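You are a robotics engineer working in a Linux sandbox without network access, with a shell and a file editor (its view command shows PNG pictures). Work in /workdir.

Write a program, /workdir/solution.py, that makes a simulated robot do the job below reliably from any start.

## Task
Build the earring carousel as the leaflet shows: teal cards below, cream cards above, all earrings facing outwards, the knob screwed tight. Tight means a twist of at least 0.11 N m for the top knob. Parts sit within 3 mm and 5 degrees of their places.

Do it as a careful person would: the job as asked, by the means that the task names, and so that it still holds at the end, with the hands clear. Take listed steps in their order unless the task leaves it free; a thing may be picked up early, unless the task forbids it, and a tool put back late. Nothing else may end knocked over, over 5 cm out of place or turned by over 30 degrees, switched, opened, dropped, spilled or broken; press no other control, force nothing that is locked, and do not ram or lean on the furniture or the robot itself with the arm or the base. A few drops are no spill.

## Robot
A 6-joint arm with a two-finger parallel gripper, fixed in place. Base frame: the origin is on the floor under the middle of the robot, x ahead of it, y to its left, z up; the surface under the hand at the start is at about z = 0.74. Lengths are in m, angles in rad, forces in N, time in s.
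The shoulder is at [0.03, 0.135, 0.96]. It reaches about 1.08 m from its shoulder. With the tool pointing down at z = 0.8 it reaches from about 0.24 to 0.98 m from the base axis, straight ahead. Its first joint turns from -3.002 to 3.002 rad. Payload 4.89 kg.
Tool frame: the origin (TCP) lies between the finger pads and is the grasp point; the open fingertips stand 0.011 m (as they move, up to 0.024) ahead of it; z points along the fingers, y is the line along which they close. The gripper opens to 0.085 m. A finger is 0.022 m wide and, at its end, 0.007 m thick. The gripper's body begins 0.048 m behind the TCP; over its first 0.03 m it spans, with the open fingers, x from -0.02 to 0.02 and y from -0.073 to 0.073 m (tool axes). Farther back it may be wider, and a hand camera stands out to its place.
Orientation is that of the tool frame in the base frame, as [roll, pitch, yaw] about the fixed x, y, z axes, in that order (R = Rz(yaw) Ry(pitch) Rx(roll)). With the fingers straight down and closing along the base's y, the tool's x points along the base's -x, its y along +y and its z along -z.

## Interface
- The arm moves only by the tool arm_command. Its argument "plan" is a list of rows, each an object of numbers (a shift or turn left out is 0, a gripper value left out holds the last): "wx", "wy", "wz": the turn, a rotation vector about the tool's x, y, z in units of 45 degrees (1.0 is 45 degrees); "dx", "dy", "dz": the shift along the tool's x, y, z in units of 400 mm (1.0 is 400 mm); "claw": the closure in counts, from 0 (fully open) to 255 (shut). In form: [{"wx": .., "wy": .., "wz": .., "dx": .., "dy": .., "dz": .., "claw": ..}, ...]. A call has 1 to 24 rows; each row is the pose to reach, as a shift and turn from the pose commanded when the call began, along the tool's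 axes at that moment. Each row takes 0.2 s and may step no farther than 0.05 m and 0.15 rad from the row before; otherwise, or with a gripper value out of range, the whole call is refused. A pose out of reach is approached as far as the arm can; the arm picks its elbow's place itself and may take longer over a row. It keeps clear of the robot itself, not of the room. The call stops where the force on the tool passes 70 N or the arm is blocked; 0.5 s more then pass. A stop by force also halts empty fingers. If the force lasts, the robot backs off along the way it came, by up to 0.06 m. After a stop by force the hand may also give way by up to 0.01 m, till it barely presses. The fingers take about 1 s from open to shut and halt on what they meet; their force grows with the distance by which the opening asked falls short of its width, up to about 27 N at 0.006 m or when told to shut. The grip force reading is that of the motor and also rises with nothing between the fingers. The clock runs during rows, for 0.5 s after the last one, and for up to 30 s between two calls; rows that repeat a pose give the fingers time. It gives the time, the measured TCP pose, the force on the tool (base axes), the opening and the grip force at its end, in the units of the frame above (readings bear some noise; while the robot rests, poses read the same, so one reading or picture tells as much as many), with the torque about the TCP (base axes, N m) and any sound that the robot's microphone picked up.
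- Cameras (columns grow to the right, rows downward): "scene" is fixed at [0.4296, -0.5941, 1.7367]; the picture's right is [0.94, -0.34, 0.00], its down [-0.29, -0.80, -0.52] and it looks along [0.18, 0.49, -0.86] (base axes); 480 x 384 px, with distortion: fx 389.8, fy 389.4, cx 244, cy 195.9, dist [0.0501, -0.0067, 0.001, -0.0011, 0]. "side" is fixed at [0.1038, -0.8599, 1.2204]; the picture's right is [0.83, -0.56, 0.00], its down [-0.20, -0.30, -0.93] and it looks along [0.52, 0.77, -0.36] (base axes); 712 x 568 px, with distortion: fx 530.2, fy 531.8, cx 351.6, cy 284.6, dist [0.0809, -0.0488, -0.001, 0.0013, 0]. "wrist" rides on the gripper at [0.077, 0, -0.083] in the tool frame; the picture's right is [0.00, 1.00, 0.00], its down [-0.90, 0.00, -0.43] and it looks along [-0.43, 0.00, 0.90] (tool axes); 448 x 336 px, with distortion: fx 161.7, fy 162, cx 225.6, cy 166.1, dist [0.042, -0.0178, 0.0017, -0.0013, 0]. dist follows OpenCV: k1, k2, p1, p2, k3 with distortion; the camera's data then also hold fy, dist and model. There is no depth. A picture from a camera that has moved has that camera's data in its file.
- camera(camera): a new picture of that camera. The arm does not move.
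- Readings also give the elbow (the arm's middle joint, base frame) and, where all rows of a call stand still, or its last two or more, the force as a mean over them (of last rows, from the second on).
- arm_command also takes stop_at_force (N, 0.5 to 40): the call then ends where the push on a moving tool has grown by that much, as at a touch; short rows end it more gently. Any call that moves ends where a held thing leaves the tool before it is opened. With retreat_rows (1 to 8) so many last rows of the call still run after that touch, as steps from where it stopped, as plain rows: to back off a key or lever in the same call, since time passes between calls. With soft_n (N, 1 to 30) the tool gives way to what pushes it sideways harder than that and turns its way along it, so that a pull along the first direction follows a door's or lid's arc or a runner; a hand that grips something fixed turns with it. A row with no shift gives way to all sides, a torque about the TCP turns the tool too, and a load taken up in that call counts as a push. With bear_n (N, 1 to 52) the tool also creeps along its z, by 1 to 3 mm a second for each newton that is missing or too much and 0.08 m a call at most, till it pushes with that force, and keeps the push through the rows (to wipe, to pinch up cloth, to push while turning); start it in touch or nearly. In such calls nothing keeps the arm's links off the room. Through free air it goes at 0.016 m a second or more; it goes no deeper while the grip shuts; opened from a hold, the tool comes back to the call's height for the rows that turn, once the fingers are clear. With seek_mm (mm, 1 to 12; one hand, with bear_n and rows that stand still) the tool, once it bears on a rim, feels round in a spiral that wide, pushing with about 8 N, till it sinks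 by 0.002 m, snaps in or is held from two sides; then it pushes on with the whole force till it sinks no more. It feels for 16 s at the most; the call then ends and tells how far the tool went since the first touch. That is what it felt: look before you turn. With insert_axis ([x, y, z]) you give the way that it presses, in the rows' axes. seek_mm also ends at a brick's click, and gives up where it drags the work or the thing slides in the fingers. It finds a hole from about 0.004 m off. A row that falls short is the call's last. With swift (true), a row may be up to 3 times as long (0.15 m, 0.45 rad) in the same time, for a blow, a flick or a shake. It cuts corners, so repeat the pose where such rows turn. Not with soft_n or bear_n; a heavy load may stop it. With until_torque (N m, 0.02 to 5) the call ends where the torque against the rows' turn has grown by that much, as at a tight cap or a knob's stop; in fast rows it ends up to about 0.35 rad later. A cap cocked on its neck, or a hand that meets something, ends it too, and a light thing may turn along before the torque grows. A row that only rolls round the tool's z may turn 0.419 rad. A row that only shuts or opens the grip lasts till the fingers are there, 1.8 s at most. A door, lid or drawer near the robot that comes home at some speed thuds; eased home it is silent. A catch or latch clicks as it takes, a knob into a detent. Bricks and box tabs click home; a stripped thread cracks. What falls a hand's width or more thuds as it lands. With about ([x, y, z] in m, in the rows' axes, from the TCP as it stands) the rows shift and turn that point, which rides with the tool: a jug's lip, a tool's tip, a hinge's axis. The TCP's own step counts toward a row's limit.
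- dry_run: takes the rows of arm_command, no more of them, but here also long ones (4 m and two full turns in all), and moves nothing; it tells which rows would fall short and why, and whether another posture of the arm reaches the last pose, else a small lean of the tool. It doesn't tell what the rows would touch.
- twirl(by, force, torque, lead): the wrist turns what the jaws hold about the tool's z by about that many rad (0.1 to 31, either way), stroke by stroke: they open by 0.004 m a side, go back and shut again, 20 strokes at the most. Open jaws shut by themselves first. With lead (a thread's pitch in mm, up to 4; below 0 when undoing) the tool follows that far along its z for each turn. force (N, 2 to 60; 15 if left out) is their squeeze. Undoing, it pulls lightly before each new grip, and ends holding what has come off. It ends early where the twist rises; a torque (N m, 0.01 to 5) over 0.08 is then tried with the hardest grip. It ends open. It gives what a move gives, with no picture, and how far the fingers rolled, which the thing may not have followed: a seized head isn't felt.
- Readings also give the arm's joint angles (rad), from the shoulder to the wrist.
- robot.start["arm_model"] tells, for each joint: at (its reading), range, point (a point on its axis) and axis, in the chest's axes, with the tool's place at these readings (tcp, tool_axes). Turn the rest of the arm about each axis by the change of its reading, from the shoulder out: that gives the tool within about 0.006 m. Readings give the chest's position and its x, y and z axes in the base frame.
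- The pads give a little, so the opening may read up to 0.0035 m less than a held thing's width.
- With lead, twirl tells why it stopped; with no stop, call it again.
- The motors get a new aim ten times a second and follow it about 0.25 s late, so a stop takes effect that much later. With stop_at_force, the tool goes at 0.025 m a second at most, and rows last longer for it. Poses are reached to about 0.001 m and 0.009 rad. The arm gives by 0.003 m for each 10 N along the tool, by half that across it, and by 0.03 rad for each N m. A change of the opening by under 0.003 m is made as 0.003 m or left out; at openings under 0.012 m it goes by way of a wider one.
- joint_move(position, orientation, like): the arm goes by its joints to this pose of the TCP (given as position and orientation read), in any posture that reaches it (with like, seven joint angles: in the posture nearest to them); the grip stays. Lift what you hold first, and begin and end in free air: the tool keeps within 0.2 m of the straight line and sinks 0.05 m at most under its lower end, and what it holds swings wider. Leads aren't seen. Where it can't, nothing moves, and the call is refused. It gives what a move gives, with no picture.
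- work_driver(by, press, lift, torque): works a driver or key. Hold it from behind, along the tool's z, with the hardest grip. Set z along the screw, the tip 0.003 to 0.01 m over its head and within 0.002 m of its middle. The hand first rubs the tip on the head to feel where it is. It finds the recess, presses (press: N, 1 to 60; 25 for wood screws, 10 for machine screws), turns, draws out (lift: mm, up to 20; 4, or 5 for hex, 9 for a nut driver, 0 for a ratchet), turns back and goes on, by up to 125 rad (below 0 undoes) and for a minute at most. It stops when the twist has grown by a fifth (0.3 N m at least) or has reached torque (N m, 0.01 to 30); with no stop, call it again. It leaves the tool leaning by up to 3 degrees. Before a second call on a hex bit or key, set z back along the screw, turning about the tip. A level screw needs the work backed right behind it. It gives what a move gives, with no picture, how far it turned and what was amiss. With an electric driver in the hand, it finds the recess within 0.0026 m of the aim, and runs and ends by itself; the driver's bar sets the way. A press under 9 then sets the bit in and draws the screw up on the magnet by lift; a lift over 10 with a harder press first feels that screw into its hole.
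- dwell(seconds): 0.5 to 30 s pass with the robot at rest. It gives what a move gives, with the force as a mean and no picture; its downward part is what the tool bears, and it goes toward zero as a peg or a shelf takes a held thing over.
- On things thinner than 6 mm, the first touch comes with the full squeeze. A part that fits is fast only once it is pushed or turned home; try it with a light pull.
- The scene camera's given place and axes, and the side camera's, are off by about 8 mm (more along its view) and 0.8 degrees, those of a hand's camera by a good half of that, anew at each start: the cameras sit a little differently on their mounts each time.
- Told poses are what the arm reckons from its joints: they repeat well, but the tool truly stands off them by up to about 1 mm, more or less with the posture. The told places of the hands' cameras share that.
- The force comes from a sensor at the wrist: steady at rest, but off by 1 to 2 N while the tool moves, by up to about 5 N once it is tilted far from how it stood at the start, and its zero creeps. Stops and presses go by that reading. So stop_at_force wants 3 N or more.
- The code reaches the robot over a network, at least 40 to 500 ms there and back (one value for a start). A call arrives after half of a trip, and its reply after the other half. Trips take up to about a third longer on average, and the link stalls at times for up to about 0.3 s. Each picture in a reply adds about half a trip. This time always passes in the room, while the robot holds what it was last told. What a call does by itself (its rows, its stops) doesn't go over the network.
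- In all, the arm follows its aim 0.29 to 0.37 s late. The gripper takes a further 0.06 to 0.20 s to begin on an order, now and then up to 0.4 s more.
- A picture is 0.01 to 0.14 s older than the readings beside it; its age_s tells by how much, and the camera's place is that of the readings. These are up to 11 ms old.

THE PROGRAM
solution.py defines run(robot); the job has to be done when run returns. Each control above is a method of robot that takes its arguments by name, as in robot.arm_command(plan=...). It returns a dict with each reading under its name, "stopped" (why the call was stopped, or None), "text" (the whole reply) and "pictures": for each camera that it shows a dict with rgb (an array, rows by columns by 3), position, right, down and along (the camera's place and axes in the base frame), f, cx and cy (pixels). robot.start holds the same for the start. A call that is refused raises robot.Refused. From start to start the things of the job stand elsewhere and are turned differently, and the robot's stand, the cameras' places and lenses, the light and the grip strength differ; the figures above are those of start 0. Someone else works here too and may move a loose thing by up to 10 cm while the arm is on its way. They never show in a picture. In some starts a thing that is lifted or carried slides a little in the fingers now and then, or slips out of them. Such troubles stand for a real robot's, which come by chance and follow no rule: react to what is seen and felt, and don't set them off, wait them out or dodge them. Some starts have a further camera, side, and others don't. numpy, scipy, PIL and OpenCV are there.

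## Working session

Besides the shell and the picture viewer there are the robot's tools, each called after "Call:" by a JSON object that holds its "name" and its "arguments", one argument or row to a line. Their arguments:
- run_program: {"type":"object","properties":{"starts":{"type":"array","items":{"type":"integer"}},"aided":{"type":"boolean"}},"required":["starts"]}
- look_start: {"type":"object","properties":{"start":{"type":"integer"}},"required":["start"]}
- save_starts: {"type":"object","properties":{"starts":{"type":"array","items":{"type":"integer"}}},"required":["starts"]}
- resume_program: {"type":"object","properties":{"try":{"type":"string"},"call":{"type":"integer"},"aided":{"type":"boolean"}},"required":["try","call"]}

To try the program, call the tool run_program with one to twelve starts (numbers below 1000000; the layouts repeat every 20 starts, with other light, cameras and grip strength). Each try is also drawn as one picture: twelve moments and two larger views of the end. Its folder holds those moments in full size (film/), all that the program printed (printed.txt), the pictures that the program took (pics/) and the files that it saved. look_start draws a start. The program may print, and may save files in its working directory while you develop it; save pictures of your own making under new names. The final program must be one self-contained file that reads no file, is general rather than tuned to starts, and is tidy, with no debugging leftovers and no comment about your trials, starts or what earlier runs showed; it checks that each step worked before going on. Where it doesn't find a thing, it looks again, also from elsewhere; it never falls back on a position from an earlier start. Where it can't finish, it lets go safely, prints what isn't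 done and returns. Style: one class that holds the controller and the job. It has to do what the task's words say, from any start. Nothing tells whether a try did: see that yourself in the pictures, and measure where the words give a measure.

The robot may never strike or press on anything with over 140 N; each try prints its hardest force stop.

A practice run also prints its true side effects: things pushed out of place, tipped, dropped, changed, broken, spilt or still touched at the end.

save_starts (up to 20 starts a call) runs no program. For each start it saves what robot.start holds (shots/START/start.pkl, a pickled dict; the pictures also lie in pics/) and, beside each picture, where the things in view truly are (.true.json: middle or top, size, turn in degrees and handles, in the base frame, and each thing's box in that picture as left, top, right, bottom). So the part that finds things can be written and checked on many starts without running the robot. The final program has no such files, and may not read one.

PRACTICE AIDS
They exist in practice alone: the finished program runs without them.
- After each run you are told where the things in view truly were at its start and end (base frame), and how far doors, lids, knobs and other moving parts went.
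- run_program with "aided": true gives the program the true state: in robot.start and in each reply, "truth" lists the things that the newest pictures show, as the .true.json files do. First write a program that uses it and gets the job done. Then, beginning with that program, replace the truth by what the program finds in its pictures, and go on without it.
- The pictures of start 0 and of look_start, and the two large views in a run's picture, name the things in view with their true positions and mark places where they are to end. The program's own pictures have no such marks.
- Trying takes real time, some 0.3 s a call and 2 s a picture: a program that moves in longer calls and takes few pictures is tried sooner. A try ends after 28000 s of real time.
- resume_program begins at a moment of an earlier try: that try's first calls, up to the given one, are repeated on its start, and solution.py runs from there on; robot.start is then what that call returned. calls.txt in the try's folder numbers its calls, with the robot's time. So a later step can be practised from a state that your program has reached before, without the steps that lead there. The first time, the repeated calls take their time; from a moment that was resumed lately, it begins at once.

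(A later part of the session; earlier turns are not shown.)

```bash
cd /workdir && ls && wc -l src/*.py final.py solution.py && cat mk.sh && cat src/c_arm.py
```

```text
__pycache__
an.py
base.py
calls.py
dev_dry.py
dev_geo.py
dev_survey.py
dev_wrap.py
e1.py
e2.py
e3.py
e4.py
e5.py
e6.py
e7.py
e8.py
e9.py
ed.py
final.py
geo0.py
jl.py
lg.sh
lr.sh
ls.sh
mk.sh
mkexp.py
off.py
p1.py
pics
pr1.py
runs
shots
show.py
solution.py
src
src_016
start0
t1.py
t10.py
t11.py
t12.py
t13.py
t14.py
t15.py
t16.py
t17.py
t2.py
t3.py
t4.py
t5.py
t6.py
t7.py
t8.py
t9.py
t_map.py
t_seg.py
tl.py
v
vv.py
x1.txt
x_dry.py
    269 src/a_geom.py
    392 src/b_vision.py
    312 src/c_arm.py
    451 src/d_see.py
    542 src/e_job.py
   1966 final.py
   2097 solution.py
   6029 total
cat src/*.py > final.py; python3 mkexp.py "$@"; python3 -m py_compile solution.py; python3 -m pyflakes final.py 2>/dev/null


# ------------------------------------------------------------------------------------------------ the robot and its job

UPPER_ARM, FOREARM, WRIST_ASIDE, WRIST_LINK, WRIST_TO_TCP = 0.425, 0.392, 0.127, 0.1, 0.242
LINK_RADIUS = 0.05
ROLL_LIMIT = 2.9
LEVEL = 55 * DEG
CAMERA_MOUNT = shift(0.077, 0, -0.083) @ turn(y=-25.5 * DEG) @ turn(z=QUARTER)
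TABLE_HEIGHT = 0.74
TALLEST = 0.34
PEDESTAL = np.array([0.19, 0.19, 0.8])
ROWS_PER_CALL = 24
ROW_TURN = 0.125
ROW_KEYS = ("dx", "dy", "dz", "wx", "wy", "wz")
ROW_UNITS = np.array([0.4, 0.4, 0.4, np.pi / 4, np.pi / 4, np.pi / 4])
ROOM = 20 * MM
HOVER = 40 * MM
SPARE = 18 * MM
TILTS = np.array([0, 15, -15, 30, -30, 40, -40, 48]) * DEG
WIDE_TILTS = np.array([0, 25, -25, 45, -45, 60, -60, 70, -70]) * DEG
YAWS = np.arange(16) * np.pi / 8
ATTEMPTS = 8
PRESS_DEPTH = 3 * MM
OVERHANG, RUN_UP, STROKE = 24 * MM, 55 * MM, 70 * MM
TIGHT = 0.16
# How far a pose may be off along and about its axes: on the table, a card in its slot, and between the pads.
LOOSE = np.array([10 * MM, 10 * MM, 0, 0, 0, 5 * DEG])
SLACK = np.array([0.3 * MM, 1 * MM, 0.5 * MM, 0.5 * DEG, 1 * DEG, 0.5 * DEG])
SLIDE = np.array([0.3 * MM, 0.3 * MM, 3 * MM, 0, 0.5 * DEG, 5 * DEG])
# Where to try next, in mm, when a part lands on a rim.
ROUND_OFFSETS = [(0, 0)] * 2 + [(r * np.cos(a), r * np.sin(a)) for r in (1.3, 2.6) for a in np.arange(0, 6, 1.05) + r]
CARD_OFFSETS = sorted(product((0, -1.9, 1.9), 1.5 * np.arange(-3, 4)), key=lambda at: np.hypot(1.3 * at[0], at[1]))


class CarouselBuilder:
    """Controls the arm, keeps track of the things on the table and builds the carousel."""

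    def __init__(self, robot):
        self.robot = robot
        self.reading = robot.start
        self.shoulder = np.add(robot.start["chest position"], robot.start["arm_model"]["point"][0])
        self.aim = self.tool()
        self.opening = FULL_OPENING
        self.mount = CAMERA_MOUNT
        self.gains = white_balance(pinhole(robot.start["pictures"]["wrist"]))
        self.last_view = None
        self.table = TABLE_HEIGHT
        self.things = []
        self.missed, self.poked = [], []
        self.edge, self.edge_length = shift(-1, 0, TABLE_HEIGHT) @ turn(z=np.pi), 0.0
        self.free_table = np.zeros(MAP_SIZE, bool)
        self.clutter_gap = np.zeros(MAP_SIZE)
        self.clutter_top = np.full(MAP_SIZE, TABLE_HEIGHT + TALLEST)
        self.held = None
        self.in_hand = None

    # -------------------------------------------------------------------------------------------- the arm

    def tool(self):
        """The measured pose of the tool."""
        rotation = Rotation.from_euler("xyz", self.reading["orientation"]).as_rotvec()
        return shift(*self.reading["position"]) @ turn(*rotation)

    def wrist(self, pose):
        """The wrist at a tool pose: its place from the shoulder, the arm's swing, its link's way and its roll."""
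        place = pose[:3, 3] - WRIST_TO_TCP * pose[:3, 2] - self.shoulder
        swing = np.arctan2(place[1], place[0]) - np.arcsin(min(WRIST_ASIDE / np.hypot(*place[:2]), 1))
        link = np.cross(pose[:3, 2], turn(z=swing)[:3, 1])
        return place, swing, link, np.arctan2(link @ pose[:3, 1], -link @ pose[:3, 0])

    def links(self, pose):
        """The arm at a tool pose: points along its links, its stretch and its wrist's roll. None if out of reach."""
        wrist, swing, link, roll = self.wrist(pose)
        ahead, left, up = turn(z=swing)[:3, :3].T
        bend = wrist - WRIST_LINK * unit(link)
        end = bend - WRIST_ASIDE * left
        span = np.linalg.norm(end)
        if not (np.hypot(*wrist[:2]) > 0.27 and np.linalg.norm(link) > 0.24 and -2.5 < swing < 1.7 and 0.2 < span < 0.806
                and all(apart(pose, other, 3) > 0.05 or pose[:3, 2] @ other[:3, 2] < 0.9 for other in self.missed)):
            return None
        rise = np.arctan2(end[2], end @ ahead) + np.arccos((UPPER_ARM ** 2 + span ** 2 - FOREARM ** 2)
                                                           / (2 * UPPER_ARM * span))
        elbow = UPPER_ARM * (np.cos(rise) * ahead + np.sin(rise) * up)
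        forearm = end - elbow
        nod = np.arctan2(forearm @ ahead, forearm[2]) % (2 * np.pi) + np.arctan2(link[2], link @ ahead)
        # Swung to the left and leaning back, or far to the right and folded, the arm would meet the robot's body.
        if not -1.0 < nod < 4.68 or (swing > 0.5 and rise > QUARTER + 0.15) or (swing < -1.7 and end @ ahead < 0.42):
            return None
        bones = [(0.135 * left, elbow + 0.135 * left), (elbow, end), (end - 0.03 * left, bend),
                 (bend - 0.03 * unit(link), wrist), (wrist - 0.03 * pose[:3, 2], wrist + 0.04 * pose[:3, 2])]
        bones = [np.linspace(a, b, int(np.linalg.norm(b - a) / 0.02) + 2) + self.shoulder for a, b in bones]
        hand = apply(pose, [np.zeros(3), CAMERA_MOUNT[:3, 3]])
        if min(cdist(hand, np.vstack(bones[:2])).min(), cdist(hand[:, :2], [self.shoulder[:2]]).min() - 0.03) < 0.14:
            return None
        return SimpleNamespace(points=np.vstack(bones), span=span, roll=roll, fold=-pose[:3, 2] @ left)

    def can_reach(self, pose):
        """Whether the arm can take a pose. A hand that lies nearly level must also be able to tip there on the spot."""
        shares = (0.65, 0.3) if leaning(pose @ DOWN) > LEVEL else ()
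        postures = (self.links(option) for option in [pose] + [self.less_tipped(pose, share) for share in shares])
        return all(posture and abs(posture.roll) < ROLL_LIMIT for posture in postures)

    def less_tipped(self, pose, share):
        return self.from_polar(self.polar(pose) * [1, 1, 1, 1, share, share])

    def plan_for(self, poses):
        """The rows that lead to these poses from the one last commanded."""
        return [dict(zip(ROW_KEYS, (step_between(self.aim, pose) / ROW_UNITS).tolist())) for pose in poses]

    def drive(self, poses, openings=None, retrace=True, **options):
        """Runs the tool through these poses, one a row. Returns whether it went all the way without a touch."""
        rows = [(pose, opening) for a, b, opening in zip([self.aim] + poses, poses, openings or [None] * len(poses))
                for pose in between(a, b, 48 * MM, 0.14)]
        for first in range(0, len(rows), ROWS_PER_CALL):
            batch, widths = map(list, zip(*rows[first:first + ROWS_PER_CALL]))
            plan = self.plan_for(batch)
            for row, opening in zip(plan, widths):
                if opening is not None:
                    self.opening, row["claw"] = opening, round(255 * (1 - opening / FULL_OPENING))
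            self.reading = self.robot.arm_command(plan=plan, **options)
            stop = self.reading["stopped"]
            if stop and "as much as was asked" in stop:
                self.aim = nearest_on([self.aim] + batch, self.tool())
                return False
            if stop:
                self.aim = self.tool()
                raise RuntimeError(f"the arm {stop}")
            trail, self.aim = [self.aim] + batch, batch[-1]
            if self.held and not self.gripping(self.held):
                raise RuntimeError(f"the {self.held.name} has left the fingers")
            error = step_between(self.aim, self.tool())
            if np.linalg.norm(error[:3]) > 15 * MM or np.linalg.norm(error[3:]) > 4 * DEG:
                self.aim = self.tool()
                if retrace:
                    self.missed += [self.aim, batch[-1]]
                    self.drive(trail[np.argmin([separation(self.aim, pose) for pose in trail])::-1], retrace=False)
                raise RuntimeError("the arm did not get where it was sent")
            if not options and len(batch) > 3:
                # The commanded pose is only known by adding up the steps, so it is kept near the measured one.
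                self.aim = self.aim @ nudge(error * np.where(np.abs(error) > [1.3 * MM] * 3 + [9e-3] * 3, 0.7, 0.2))
        return True

    def gripping(self, thing):
        """Whether the fingers stand as far apart as they do on this thing."""
        return abs(self.reading["width"] - thing.model.width) < min(4 * MM, thing.model.width / 2)

    def glide(self, target, stride=20 * MM, **options):
        """Moves in a straight line. Returns whether it went all the way."""
        return self.drive(between(self.aim, target, stride, ROW_TURN), **options)

    def rise(self, height, stride=20 * MM):
        self.glide(self.within_reach(shift(z=height) @ self.aim), stride)

    def set_opening(self, opening):
        self.drive([self.aim] * 3, [opening] * 3)

    def within_reach(self, pose):
        """The pose, drawn towards the robot as far as it has to be."""
        inward = -unit(np.r_[pose[:2, 3] - self.shoulder[:2], 0])
        if np.hypot(*pose[:2, 3]) < 0.6:
            inward = -inward
        for distance in np.arange(0, 0.3, 4 * MM):
            if self.links(shift(*distance * inward) @ pose) is not None:
                return shift(*distance * inward) @ pose
        return pose

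    def polar(self, pose):
        """A pose as distance and bearing from the first joint, height, yaw as the wrist counts it, and lean."""
        x, y = pose[:2, 3] - self.shoulder[:2]
        axis = np.cross(pose[:3, 2], [0, 0, 1])
        lean = unit(axis) * np.arctan2(np.linalg.norm(axis), -pose[2, 2])
        _, swing, _, roll = self.wrist(pose)
        yaw = swing - roll + wrap(heading(turn(*-lean) @ pose @ DOWN) - swing + roll)
        return np.r_[np.hypot(x, y), np.arctan2(y, x), pose[2, 3], yaw, apply(turn(z=-yaw), lean)[:2]]

    def from_polar(self, point):
        distance, bearing, z, yaw, *lean = point
        x, y = self.shoulder[:2] + distance * np.array([np.cos(bearing), np.sin(bearing)])
        return shift(x, y, z) @ turn(z=yaw) @ turn(*lean) @ DOWN

    def along(self, corners, stride):
        """Poses along a path that is straight between polar corners, eased at both ends."""
        points = resample(corners, np.arange(len(corners)), np.linspace(0, len(corners) - 1, 4 * len(corners) + 20))
        fine = [self.within_reach(self.from_polar(point)) for point in points]
        steps = np.array([step_between(a, b) for a, b in zip(fine, fine[1:])])
        rows = np.r_[0, np.cumsum(np.maximum(np.linalg.norm(steps[:, :3], axis=1) / stride,
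                                             np.linalg.norm(steps[:, 3:], axis=1) / ROW_TURN) + 1e-9)]
        count = int(rows[-1]) + 3
        pace = np.cumsum(np.minimum(1, 0.4 * np.minimum(np.arange(1, count + 1), np.arange(count, 0, -1))))
        return [self.within_reach(self.from_polar(point)) for point in resample(points, rows, pace / pace[-1] * rows[-1])]

    def route(self, thing, start, end):
        """A level path for a thing between two points: over bare table, in easy reach and no farther back than need be."""
        room = np.minimum(self.room(thing), 1.05 - np.linalg.norm(MAP_POINTS - self.shoulder[:2], axis=-1))
        outward = self.edge[:2, 0]
        cost = (1 + 10 * np.maximum(1 - room / (thing.model.radius + 2.5 * ROOM), 0) ** 2
                + 15 * (MAP_POINTS @ outward < min(start[:2] @ outward, end[:2] @ outward) - ROOM))
        if thing is not self.held:
            cost += 200 * np.maximum(1 - room / thing.model.extent, 0)
        return cheapest_path(cost, start[:2], end[:2])

    def stations(self, origin, target):
        """Polar points of the way between two poses, before heights are chosen. A load keeps over bare table."""
        start, end = self.polar(origin), self.polar(target)
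        turning = np.linalg.norm((end - start)[3:])
        for pose in origin, target:
            if leaning(pose @ DOWN) > LEVEL and turning > 0.3 and apart(origin, target) > MM:
                via = self.less_tipped(pose, 0.3)
                return np.vstack([self.stations(origin, via), self.stations(via, target)])
        shares = np.linspace(0, 1, int(max(apart(origin, target) / 0.015, turning / 0.15)) + 3)
        points = resample([start, end], [0, 1], shares)
        if self.held and apart(origin, target) > 30 * MM:
            centre = apply(self.in_hand, self.held.model.centre)
            path = self.route(self.held, apply(origin, centre), apply(target, centre))
            lengths = lengths_along(path)
            points[:, 3:] = resample([start[3:], end[3:]], [0.1, 0.9], shares)
            for point, place in zip(points, resample(path, lengths, shares * lengths[-1])):
                x, y = place - self.from_polar(point)[:2, :3] @ centre - self.shoulder[:2]
                point[:2] = np.hypot(x, y), np.arctan2(y, x)
        return points

    def rehearse(self, path):
        """Has the robot check a path without moving. The end of one that falls short is shunned from then on."""
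        poses = path[::-(len(path) // ROWS_PER_CALL + 1)][::-1]
        if self.robot.dry_run(plan=self.plan_for(poses)).get("would fall short"):
            self.missed.append(path[-1])
            raise RuntimeError("the arm can't get there")

    def travel(self, target, opening=None):
        """Goes to the target, on the way no higher than it takes to keep clear."""
        opening = self.opening if opening is None else opening
        widest, obstacles = max(self.opening, opening), self.obstacles(self.held)
        ends = [(pose, self.gaps(pose, width, obstacles, loaded=True))
                for pose, width in ((self.aim, self.opening), (target, opening))]
        points = self.stations(self.aim, target)
        for point in points[1:-1]:
            pose = self.from_polar(point)
            least = np.min([np.minimum(gaps - MM + 0.15 * separation(pose, end), 0.75 * ROOM) for end, gaps in ends], axis=0)
            for point[2] in np.arange(point[2], max(point[2] + MM, self.table + 0.5), 10 * MM):
                if np.all(self.gaps(self.within_reach(self.from_polar(point)), widest, obstacles, loaded=True) > least):
                    break
        heights = ndimage.maximum_filter1d(points[:, 2], 3)
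        points[:, 2] = np.minimum(np.maximum.accumulate(heights), np.maximum.accumulate(heights[::-1])[::-1])
        corners = np.vstack([self.polar(self.aim), points, self.polar(target)])
        path = self.along(corners, (35 if self.held else 45) * MM) + [target]
        if leaning(target @ DOWN) > LEVEL:
            self.rehearse(path)
        clear = np.argmax([pose[2, 3] > points[0, 2] - 10 * MM for pose in path])
        self.drive(path, [self.opening] * clear + [opening] * (len(path) - clear))

    # -------------------------------------------------------------------------------------------- keeping clear

    def obstacles(self, but=None):
        points = [apply(thing.pose, thing.model.skin) for thing in self.things if thing is not but]
        return cKDTree(np.vstack(points + [np.zeros((1, 3))]))

    def table_top(self):
        """The cells of the map that lie on the table and under no clutter."""
        outward, sideways = np.moveaxis((MAP_POINTS - self.edge[:2, 3]) @ self.edge[:2, :2], -1, 0)
        return (self.clutter_gap > 0) & (outward < 0) & (np.abs(sideways) < self.edge_length / 2)

    def room(self, but=None):
        """For each cell of the map, how far it is to anything but bare table; below zero inside such a thing."""
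        taken = np.zeros(MAP_SIZE, np.uint8)
        for thing in self.things:
            if thing is not but:
                cells = np.stack(cells_of(apply(thing.pose, thing.model.skin))[::-1], axis=-1)
                cv2.fillConvexPoly(taken, cv2.convexHull(cells.astype(np.int32)), 1)
        return depth_within((taken == 0) & self.table_top())

    def gaps(self, pose, opening, obstacles, loaded=False):
        """Margins at a pose: of reach, of fingers, hand, arm and load to the things, of all to furniture and clutter."""
        posture, hand = self.links(pose), hand_shape(round(opening / MM))
        arm = posture.points if posture else apply(pose, [[0, 0, -WRIST_TO_TCP]])
        # Fingertips may come close to what a part stands on, so they count as a little higher than they are.
        fingers, body = apply(pose, hand.fingers) + [0, 0, 6 * MM], apply(pose, hand.body)
        load = body[:1]
        if loaded and self.held:
            load = apply(pose @ self.in_hand, self.held.model.skin[::3])
            load = np.vstack([load, load - [0, 0, self.held.model.sag]])

        def to_things(points, radius=0.0):
            return obstacles.query(points, distance_upper_bound=ROOM + radius)[0].min() - radius

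        def to_furniture(points, radius=0.0):
            to_table = apply(inverse(self.edge), points)[:, ::2].max(axis=1)
            return np.minimum(to_table, (np.abs(points) - PEDESTAL).max(axis=1)).min() - radius

        def to_clutter(points, radius=0.0):
            cells = cells_of(points)
            return np.maximum(self.clutter_gap[cells], points[:, 2] - self.clutter_top[cells]).min() - radius

        whole = np.vstack([fingers, body, load])
        return np.minimum(ROOM, [1 if posture else -1,
                                 to_things(fingers), to_things(body), to_things(arm, LINK_RADIUS), to_things(load),
                                 *(min(to(whole), to(arm, LINK_RADIUS)) for to in (to_furniture, to_clutter))])

    def effort(self, pose, opening, obstacles, leeway=0.0):
        """How awkward a pose is; infinite if it can't be taken. Clutter is mapped too large: leeway allows for it."""
        if not self.can_reach(pose):
            return np.inf
        gaps, posture = self.gaps(pose, opening, obstacles), self.links(pose)
        if min(gaps[:-1].min(), gaps[-1] + leeway) < 4 * MM:
            return np.inf
        return (2 * np.sum((1 - gaps / ROOM) ** 2) + 0.3 * max(abs(posture.roll) - 2, 0)
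                + 10 * max(0.33 - posture.span, 0, posture.span - 0.77, posture.fold - 0.65))

    def detour(self, pose):
        """A small cost for the way from where the hand is."""
        change = np.abs(self.polar(pose) - self.polar(self.aim))
        return 0.06 * change[3] + 0.3 * change[:3].sum()
```

```bash
cd /workdir && cat src/e_job.py | head -420
```

```text
    # -------------------------------------------------------------------------------------------- handling

    def grips(self, thing):
        """Ways to hold a thing, as (tool pose in its frame, lean). Its axis runs through the ends of the pads."""
        model, card = thing.model, "card" in thing.name
        hand = hand_shape(round((model.width + SPARE) / MM))
        points, own = np.vstack([hand.fingers, hand.body]), cKDTree(model.skin)
        frame, hold, least, yaws, tilts = np.eye(4), model.hold, 0.0, [-QUARTER, QUARTER] if card else YAWS, TILTS
        if not card and leaning(thing.pose) > 40 * DEG:
            # A part that has tipped over is taken across its waist, from just above what it lies on.
            waist, ground = apply(thing.pose, [0, 0, model.waist]), apply(thing.pose, model.skin)[:, 2].min()
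            frame = inverse(thing.pose) @ shift(*waist[:2], ground) @ turn(z=np.arctan2(*thing.pose[1::-1, 2]))
            hold, least, tilts = 2 * MM, waist[2] - ground, WIDE_TILTS
            yaws = YAWS if leaning(thing.pose) > 175 * DEG else [0, np.pi]
        for yaw, tilt in product(yaws, tilts):
            height = max(hold + 12 * MM * np.cos(tilt) + 11 * MM * abs(np.sin(tilt)), least)
            grip = frame @ hand_at([0, 0, height], yaw, tilt) @ shift(z=12 * MM - fingertip(model.width))
            if own.query(apply(grip, points), distance_upper_bound=ROOM)[0].min() > 4 * MM:
                yield grip, tilt

    def approach(self, thing, distance):
        """The shift from a grip on a thing to where the hand comes from: above, but for a card along its plane."""
        return shift(*distance * thing.pose[:3, 2]) if "card" in thing.name else shift(z=distance)

    def choose_grip(self, thing, goals, liking, leeway=0.0):
        """The easiest grip with which a thing can be taken and brought to one of the goals: cost, grip, goal's index."""
        obstacles, efforts = self.obstacles(thing), {}

        def effort(pose, opening):
            key = tuple(pose[:3].round(3).ravel())
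            if key not in efforts:
                free = self.can_reach(shift(z=HOVER) @ pose)
                efforts[key] = self.effort(pose, opening, obstacles, leeway) if free else np.inf
            return efforts[key]

        best = np.inf, None, None
        for grip, tilt in self.grips(thing):
            cost, start = liking(tilt), thing.pose @ grip
            if cost < best[0]:
                cost += effort(start, self.opening_for(thing)) + self.detour(start)
            if cost < best[0] and leaning(thing.pose) > 10 * DEG:
                cost += effort(self.approach(thing, HOVER) @ start, self.opening_for(thing))
            for index, goal in enumerate(goals if cost < best[0] else []):
                end = goal @ grip
                if abs(end[2, 1]) < 0.2 and end[2, 2] < -0.3:
                    total = cost + effort(end, self.opening_for(thing, True)) + 3 * max(end[2, 2] + 0.65, 0)
                    total += 0.06 * abs(self.polar(end)[3] - self.polar(start)[3])
                    if total < best[0]:
                        best = total, grip, index
        return best

    def opening_for(self, thing, placing=False):
        """How wide the fingers are before a grip, or after it. Round a card in a tier there is little room."""
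        narrow = "card" in thing.name and (placing or thing.base and "tier" in thing.base.name)
        return 13 * MM if narrow else thing.model.width + SPARE

    def grasp(self, thing, grip):
        """Closes the fingers on a thing. One that stands upright is measured on the way down."""
        if grip is None:
            raise RuntimeError(f"there is no clear way to take the {thing.name}")
        views, card = [], "card" in thing.name
        standing = thing.base is not None if card else leaning(thing.pose) < 3 * DEG
        for height in (3.5 * HOVER, HOVER) if standing and not card else (HOVER,):
            self.travel(self.within_reach(self.approach(thing, height) @ thing.pose @ grip), self.opening_for(thing))
            if standing:
                views.append(self.snap())
                measured = self.bearer(thing)
                measured.lost |= not self.measure(measured, views, LOOSE / 10 if thing.base else LOOSE, 0.4)
            for other in self.things:
                if other.lost:
                    raise RuntimeError(f"the {other.name} is not where it was")
        self.glide(self.approach(thing, HOVER - 8 * MM) @ thing.pose @ grip)
        arrived = self.glide(thing.pose @ grip, 5 * MM, stop_at_force=6)
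        if arrived:
            self.set_opening(0.0)
        if not (arrived and self.gripping(thing)):
            thing.lost = True
            self.set_opening(self.opening_for(thing))
            self.glide(self.approach(thing, HOVER) @ self.aim)
            raise RuntimeError(f"the fingers did not close on the {thing.name}")

    def pick(self, thing, grip):
        """Takes a thing and lifts it clear."""
        self.grasp(thing, grip)
        source, base = thing.pose, thing.base
        self.held, self.in_hand, thing.base = thing, centred(inverse(self.tool()) @ source), None
        self.rise(SLOT_DEPTH + thing.model.sag + 5 * MM if "card" in thing.name else HOVER, 8 * MM)
        if "card" not in thing.name and leaning(source) < 3 * DEG:
            self.check_hold(self.snap())
            if self.held_height(source) < HOVER - 6 * MM and base is None:
                self.set_down(source)
                raise RuntimeError(f"the {thing.name} slid in the fingers")

    def check_hold(self, view):
        """Measures how an upright held part sits between the pads, in case it has slid or turned."""
        thing, start = self.held, self.held.pose
        across = start[:3, :3].T @ view.tool[:3, 1]
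        contact = shift(z=(thing.model.hold + thing.model.height) / 2) @ turn(z=np.arctan2(-across[0], across[1]))
        before = self.fit([thing], [view], np.zeros(6), (2,))[1]
        best = before + 2, start
        for sag in np.arange(0, min(thing.model.height - thing.model.hold, 30 * MM), 6 * MM):
            thing.pose = shift(z=-sag) @ start
            motion, confirmed, expected = self.fit([thing], [view], SLIDE, (6, 3, 2, 2), start @ contact)
            if confirmed > max(0.4 * expected, best[0]):
                best = confirmed, motion @ thing.pose
            if confirmed > 0.85 * expected:
                break
        # A small change in height is more likely an error of sight than a slide.
        rise = best[1][2, 3] - start[2, 3]
        thing.pose = shift(z=-rise * (rise > -1.5 * MM)) @ best[1]
        self.in_hand = inverse(view.tool) @ thing.pose

    def holding_at(self, pose, height=0.0):
        """The tool's pose that puts the held thing at a height above a pose."""
        return shift(z=height) @ pose @ inverse(self.in_hand)

    def held_height(self, pose):
        return (self.tool() @ self.in_hand)[2, 3] - pose[2, 3]

    def let_go(self, pose, base):
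        thing, self.held = self.held, None
        thing.pose, thing.base = pose, base
        self.set_opening(self.opening_for(thing, True))
        self.rise(HOVER)

    def free_spots(self, thing):
        """Roomy points on the bare table in easy reach, the best first. Being near the thing counts a little."""
        points, room = MAP_POINTS[::10, ::10].reshape(-1, 2), self.room(thing)[::10, ::10].ravel()
        merit = (np.minimum(room, 0.15) - 0.3 * np.abs(np.linalg.norm(points - self.shoulder[:2], axis=1) - 0.55)
                 - 0.1 * np.linalg.norm(points - thing.pose[:2, 3], axis=1))
        return [[*point, self.table] for point in points[np.argsort(-merit)[:30:10]]]

    def set_down(self, pose):
        """Lowers the held thing to a pose until it or the fingers touch, and lets go."""
        if apart(self.aim, self.holding_at(pose)) > 3 * MM or abs(leaning(self.aim) - leaning(self.holding_at(pose))) > 3 * DEG:
            self.travel(self.holding_at(pose, self.held.model.sag + 12 * MM))
        self.glide(self.holding_at(pose, -2 * MM), 3 * MM, stop_at_force=4)
        self.let_go(pose, None)

    def hover_over(self, carrier, seat, height):
        """Brings the held thing over its seat and measures both afresh. Returns the seat's pose as seen from there."""
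        for attempt in range(3):
            self.travel(self.holding_at(carrier.pose @ seat, height))
            view = self.snap()
            if "card" not in self.held.name:
                self.check_hold(view)
            centre = carrier.pose[:3, 3]
            if self.measure(carrier, [view], LOOSE / 10, 0.27):
                goal = carrier.pose @ seat
                self.displace(carrier, shift(*centre - carrier.pose[:3, 3]))
                return goal
            self.find_again(self.bearer(carrier))
        raise RuntimeError(f"the {carrier.name} can't be made out")

    def enter(self, carrier, seat, rim, depth, offsets, force):
        """Lowers the held thing until it is so deep past a rim, whose height over the seat is given.

        Where it lands on the rim, it is measured again and tried a little aside. Returns where it is heading.
        """
        landings, hover = {}, rim + self.held.model.sag + 5 * MM
        for offset in offsets:
            if landings and min(landings.values()) < max(landings.values()) - depth:
                offset = min(landings, key=landings.get)
            goal = self.hover_over(carrier, seat, hover) @ shift(*np.multiply(offset, MM))
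            if self.glide(self.holding_at(goal, rim + 3 * MM), 4 * MM, stop_at_force=force + 2):
                self.glide(self.holding_at(goal, rim - depth - 4 * MM), 1.6 * MM, stop_at_force=force)
            height = self.tool()[2, 3]
            if height < max([self.holding_at(goal, rim)[2, 3], *landings.values()]) - depth:
                return goal
            landings[offset] = height
            self.rise(hover - self.held_height(goal))
        raise RuntimeError(f"the {self.held.name} does not go in")

    def slot_in(self, carrier, seat):
        """Puts the held card into a slot of a rack or tier."""
        goal = self.enter(carrier, seat, SLOT_DEPTH, 5 * MM, CARD_OFFSETS, 3)
        self.glide(self.holding_at(goal, 0.5 * MM), 2 * MM, stop_at_force=5)
        self.let_go(carrier.pose @ seat, carrier)

    # -------------------------------------------------------------------------------------------- things that lie awkwardly

    def move_part(self, thing, leeway):
        """Puts a part on an open place, as nearly upright as one grip allows. Returns whether a grip was found."""
        yaws, lean = [turn(z=yaw) for yaw in YAWS[::2]], leaning(thing.pose)
        choices = [yaws + [yaw @ turn(x=np.pi) for yaw in yaws if thing.name in ("ring", "spacer")]]
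        if lean > 40 * DEG:
            roll = np.arctan2(thing.pose[2, 1], -thing.pose[2, 0])
            if "tier" in thing.name:
                # With its hub towards the robot, the hand has room to right a tier in a second go.
                choices.append([turn(z=yaw) @ turn(y=lean) @ turn(z=roll) for yaw in np.pi + TILTS[:5]])
            else:
                choices.append([yaw @ turn(y=QUARTER) @ turn(z=roll + more) for yaw in yaws for more in YAWS])
        for attitudes in choices:
            goals = [resting(thing.model, turn(z=np.arctan2(spot[1], spot[0])) @ attitude, spot)
                     for spot in self.free_spots(thing) for attitude in attitudes]
            _, grip, index = self.choose_grip(thing, [shift(z=10 * MM) @ goal for goal in goals], lambda tilt: 0.0, leeway)
            if grip is not None:
                self.pick(thing, grip)
                self.set_down(goals[index])
                thing.lost = lean > 3 * DEG
                return True
        return False

    def rack_seats(self, card):
        """The empty slots of both racks as (rack, seat), with the card facing either way."""
        return [(rack, seat @ turn(z=yaw)) for rack in self.things if rack.name == "rack"
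                for seat in self.free_seats(rack, card) for yaw in (0, np.pi)]

    def move_card(self, card, leeway):
        """Stands a card in a rack. Returns whether a grip was found."""
        seats = [(rack, seat) for rack, seat in self.rack_seats(card) if apart(card.pose, rack.pose @ seat) > 20 * MM]
        _, grip, index = self.choose_grip(card, [rack.pose @ seat for rack, seat in seats], abs, leeway)
        if grip is not None:
            self.pick(card, grip)
            self.slot_in(*seats[index])
        return grip is not None

    def lay_flat(self):
        """Lays the held card on the open table, face up, by leaning it back on its lower edge."""
        card = self.held
        goals = [resting(card.model, turn(z=yaw) @ turn(y=-35 * DEG), spot) for spot in self.free_spots(card) for yaw in YAWS]
        obstacles = self.obstacles(card)
        self.set_down(min(goals, key=lambda goal: self.effort(self.holding_at(goal), 30 * MM, obstacles)
                          + self.detour(self.holding_at(goal))))
        card.lost = True

    def drag(self, card, motions, spots):
        """Presses the shut fingers on a spot of a card and takes it through as many motions as there is room for.

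        Returns whether any spot served.
        """
        obstacles, best = self.obstacles(card), (np.inf, [])
        for tilt, spot, yaw in product(TILTS[[0, 3, 4]], spots, YAWS + np.arctan2(*card.pose[1::-1, 2])):
            start = hand_at(apply(card.pose, spot) + [0, 0, MM], yaw, tilt) @ shift(np.sign(tilt) * 11 * MM, 0, -fingertip(0))
            path = [motion @ start for motion in motions]
            cost = 30 * np.linalg.norm(spot - spots[0]) + 4 * abs(tilt) + self.detour(start)
            if cost - len(path) / 2 < best[0] and self.can_reach(shift(z=HOVER) @ start):
                efforts = list(takewhile(np.isfinite, (self.effort(pose, 0.0, obstacles, 20 * MM) for pose in path[::3])))
                path = path[:3 * len(efforts)]
                if len(path) >= min(5, len(motions)):
                    best = min(best, (cost + np.mean(efforts) - len(path) / 2, path), key=lambda option: option[0])
        path = best[1]
        if path:
            self.travel(shift(z=HOVER / 2) @ path[0], 0.0)
            self.glide(shift(z=self.table - apply(path[0], hand_shape(0).fingers)[:, 2].min()) @ path[0], 3 * MM, stop_at_force=3)
            level = shift(z=self.aim[2, 3] - path[0][2, 3] - PRESS_DEPTH)
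            self.drive([level @ path[0]] * 2, stop_at_force=20)
            self.drive([level @ pose for pose in path], stop_at_force=12)
            card.pose = self.aim @ inverse(level @ path[0]) @ card.pose
            self.rise(HOVER, 8 * MM)
        return bool(path)

    def shove(self, card, points, spots):
        """Slides a card along a level path."""
        lengths = lengths_along(points)
        places = resample(points, lengths, np.linspace(0, lengths[-1], int(lengths[-1] / (4 * MM)) + 2))[:72]
        return self.drag(card, [shift(*place - places[0]) for place in places], spots)

    def swivel(self, card, angle, spots):
        """Turns a flat card. It is kept sliding in small circles, so that it takes little twist."""
        centre, angles = middle(card), np.linspace(0, angle, int(abs(angle) / 0.03) + 5)
        circling = [10 * MM * np.array([np.cos(0.4 * k) - 1, np.sin(0.4 * k), 0]) for k in range(len(angles))]
        return self.drag(card, [shift(*centre + aside) @ turn(z=a) @ shift(*-centre) for a, aside in zip(angles, circling)], spots)

    def strokes(self, card):
        """Level strokes against a card's rim, as (cost, fingertip's frame), the most promising first."""
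        obstacles, room, skin = self.obstacles(card), self.room(card), apply(card.pose, card.model.skin)
        found = []
        for bearing in YAWS:
            way = turn(z=bearing)[:3, 0]
            rubbing = np.mean([np.sum(obstacles.query(skin + way * run + [0, 0, MM], distance_upper_bound=3 * MM)[0] < 1)
                               for run in np.arange(5, 50, 8) * MM])
            cost = rubbing / 8 - min(room[cells_of(middle(card) + STROKE * way)], 50 * MM) / (25 * MM)
            if apply(inverse(self.edge), middle(card) + STROKE * way)[0] > -30 * MM:
                continue
            for aside, depth in product(np.arange(-24, 25, 8) * MM, (9 * MM, 4 * MM)):
                frame = shift(*middle(card)[:2]) @ turn(z=bearing) @ shift(y=aside)
                band = apply(inverse(frame), skin)
                band = band[np.abs(band[:, 1]) < 6 * MM]
                if len(band):
                    rim = band[band[:, 0] < band[:, 0].min() + 4 * MM]
                    frame = frame @ shift(rim[:, 0].min(), 0, max(rim[:, 2].max() - depth, self.table))
                    tried = sum(separation(frame, other) < 25 * MM for other in self.poked)
                    found.append((cost + abs(aside) / (15 * MM) + 4 * MM / depth + 2 * tried, frame))
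        return sorted(found, key=lambda stroke: stroke[0])

    def poke(self, card):
        """Pushes a card by its rim with the shut fingers, the way that frees it best. Returns whether there was one."""
        obstacles, own, hand = self.obstacles(card), cKDTree(apply(card.pose, card.model.skin)), hand_shape(0)

        def clear(pose, others, points):
            return others.query(apply(pose, points), distance_upper_bound=ROOM)[0].min() > 2.5 * MM

        def passable(pose):
            return clear(pose, obstacles, hand.fingers) and np.isfinite(self.effort(pose, 0.0, obstacles, 20 * MM))

        best = np.inf, None, None
        for (cost, frame), tilt, yaw in product(self.strokes(card), TILTS[[0, 3, 4]], YAWS[::4]):
            cost += 2 * abs(tilt)
            if cost < best[0]:
                lowest = hand_at([0, 0, 0], yaw, tilt) @ shift(np.sign(tilt) * 11 * MM, 0, -fingertip(0))
                path = [frame @ shift(run) @ lowest for run in np.arange(-20 * MM, STROKE, 8 * MM)]
                path = list(takewhile(passable, path)) if clear(path[0], own, np.vstack([hand.fingers, hand.body])) else []
                if len(path) > 3 and passable(shift(z=HOVER / 2) @ path[0]):
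                    cost += 3 - len(path) / 4 + self.detour(path[0])
                    best = min(best, (cost, frame, path), key=lambda option: option[0])
        _, frame, path = best
        if path:
            self.poked.append(frame)
            self.travel(shift(z=HOVER / 2) @ path[0], 0.0)
            self.glide(path[0], 3 * MM, stop_at_force=3)
            self.glide(self.aim @ inverse(path[0]) @ path[-1], 4 * MM, stop_at_force=5)
            card.pose, card.lost = shift(*(self.aim - frame)[:2, 3]) @ card.pose, True
            self.glide(shift(*-4 * MM * frame[:3, 0]) @ self.aim)
            self.rise(HOVER)
        return bool(path)

    def overhang(self, card, goals, liking):
        """The best pose for a flat card with its top over the table's edge, to be taken to one of the goals from."""
        def cost(pose):
            card.pose = pose
            return self.choose_grip(card, goals, liking)[0]

        tipped = turn(y=QUARTER) @ turn(z=np.pi * (card.pose[2, 0] > 0))
        lying = resting(card.model, tipped, [OVERHANG - card.model.height / 2, 0, MM])
        start, room, best = card.pose, self.room(card), (np.inf, None)
        places = [self.edge @ shift(y=y) for y in np.arange(0.075, self.edge_length - 0.07, 0.05) - self.edge_length / 2]
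        for place in sorted(places, key=lambda place: apart(place, start)):
            total = 2 * apart(place, start) if room[cells_of(apply(place, [-0.085, 0, 0]))] > 0.06 else np.inf
            for skew in -8 * DEG, 8 * DEG:
                total += cost(place @ turn(z=skew) @ lying) / 2 if total < best[0] else np.inf
            best = min(best, (total, place @ lying), key=lambda option: option[0])
        card.pose = start
        return best[1]

    def slide_card(self, card, goals, liking):
        """Slides a card that can't be gripped: into the open, up to the table's edge, and at last part way over it."""
        if apply(card.pose, card.model.skin)[:, 2].max() > self.table + 5 * MM:
            return self.poke(card)
        goal = self.overhang(card, goals, liking)
        if goal is None:
            goals = [rack.pose @ seat for rack, seat in self.rack_seats(card)]
            goal = self.overhang(card, goals, liking)
        spots = [np.array([0, y, z]) * MM for y in (0, -16, 16) for z in (34, 20, 48, 9, 59)]
        for _ in range(12 if goal is not None else 0):
            start, end = card.pose, apply(goal, card.model.centre)
            angle = wrap(np.arctan2(*goal[1::-1, 2]) - np.arctan2(*card.pose[1::-1, 2]))
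            if np.linalg.norm(end - middle(card)) > RUN_UP + 25 * MM:
                moved = self.shove(card, self.route(card, middle(card), end - RUN_UP * self.edge[:3, 0]), spots)
            elif abs(angle) > 7 * DEG:
                moved = self.swivel(card, angle, spots)
            else:
                moved = self.shove(card, np.array([middle(card), end])[:, :2], spots[1:2])
            if moved:
                planned = separation(start, card.pose)
                card.lost = not self.measure(card, [self.look_at([card], 0.2)])
                self.find_lost()
                if self.choose_grip(card, goals, liking)[1] is not None:
                    return True
            if not moved or separation(start, card.pose) < 0.3 * planned - 5 * MM:
                return self.poke(card)
        return False

    def fetch(self, thing, carrier, seats, liking):
        """Picks a thing up for one of a carrier's seats and returns that seat. Where no grip serves, moves it first."""
        for _ in range(8):
            self.find_lost()
            goals, card = [carrier.pose @ seat for seat in seats], "card" in thing.name
            for leeway in 0.0, 30 * MM:
                if card or leaning(thing.pose) < 3 * DEG:
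                    _, grip, index = self.choose_grip(thing, goals, liking, leeway)
                    if grip is not None:
                        self.pick(thing, grip)
                        return seats[index]
                if self.move_card(thing, leeway) if card else self.move_part(thing, leeway):
                    break
            else:
                if not (card and thing.base is None and self.slide_card(thing, goals, liking)):
                    break
        raise RuntimeError(f"there is no clear way to take the {thing.name}")

    def recover(self):
        """Empties the hand and brings it into free air after a setback."""
        thing = self.held
        if thing and self.gripping(thing):
            foot = self.named("foot")
            threaded = apart(self.aim @ self.in_hand, foot.pose) < 15 * MM
            self.rise(max(SLOT_DEPTH, threaded * (foot.model.height + HOVER - self.held_height(foot.pose))), 8 * MM)
            if "card" in thing.name:
                self.lay_flat()
            else:
                self.set_down(shift(*self.free_spots(thing)[0]) @ turn(z=heading(self.aim @ self.in_hand)))
                thing.lost = True
        else:
            if thing:
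                self.held, thing.pose, thing.lost = None, self.aim @ self.in_hand, True
            self.set_opening(min(self.reading["width"] + SPARE, FULL_OPENING))
            self.rise(HOVER)

    # -------------------------------------------------------------------------------------------- the job

    def check_seated(self, thing):
        """Looks at a part that should be in its place. If it is not seen there, it counts as lost."""
        views = []
        for _ in range(3):
            views.append(self.look_at([thing], 0.2 + 0.8 * thing.model.radius, views))
            self.measure(self.bearer(thing), views[-1:])
            if "tier" in thing.name:
                self.measure(thing, views[-1:], LOOSE * [0.03, 0.03, 0, 0, 0, 1])
            spread = SLACK if "card" in thing.name else [0.3 * MM, 0.3 * MM, 5 * MM, 0, 0, 0]
            motion, confirmed, expected = self.fit([thing], views[-1:], spread, (6, 3, 2, 2))
            off = step_between(thing.pose, motion @ thing.pose)
            if confirmed > 0.4 * expected + 4 and np.linalg.norm(off[:3]) < 3 * MM and np.linalg.norm(off[3:]) < 5 * DEG:
                return views[-1]
        thing.lost, thing.done = True, False
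        raise RuntimeError(f"the {thing.name} is not seen in its place")

    def stack(self, name):
        """Threads a part onto the rod and lowers it all the way. The tiers' pockets are set parallel."""
```

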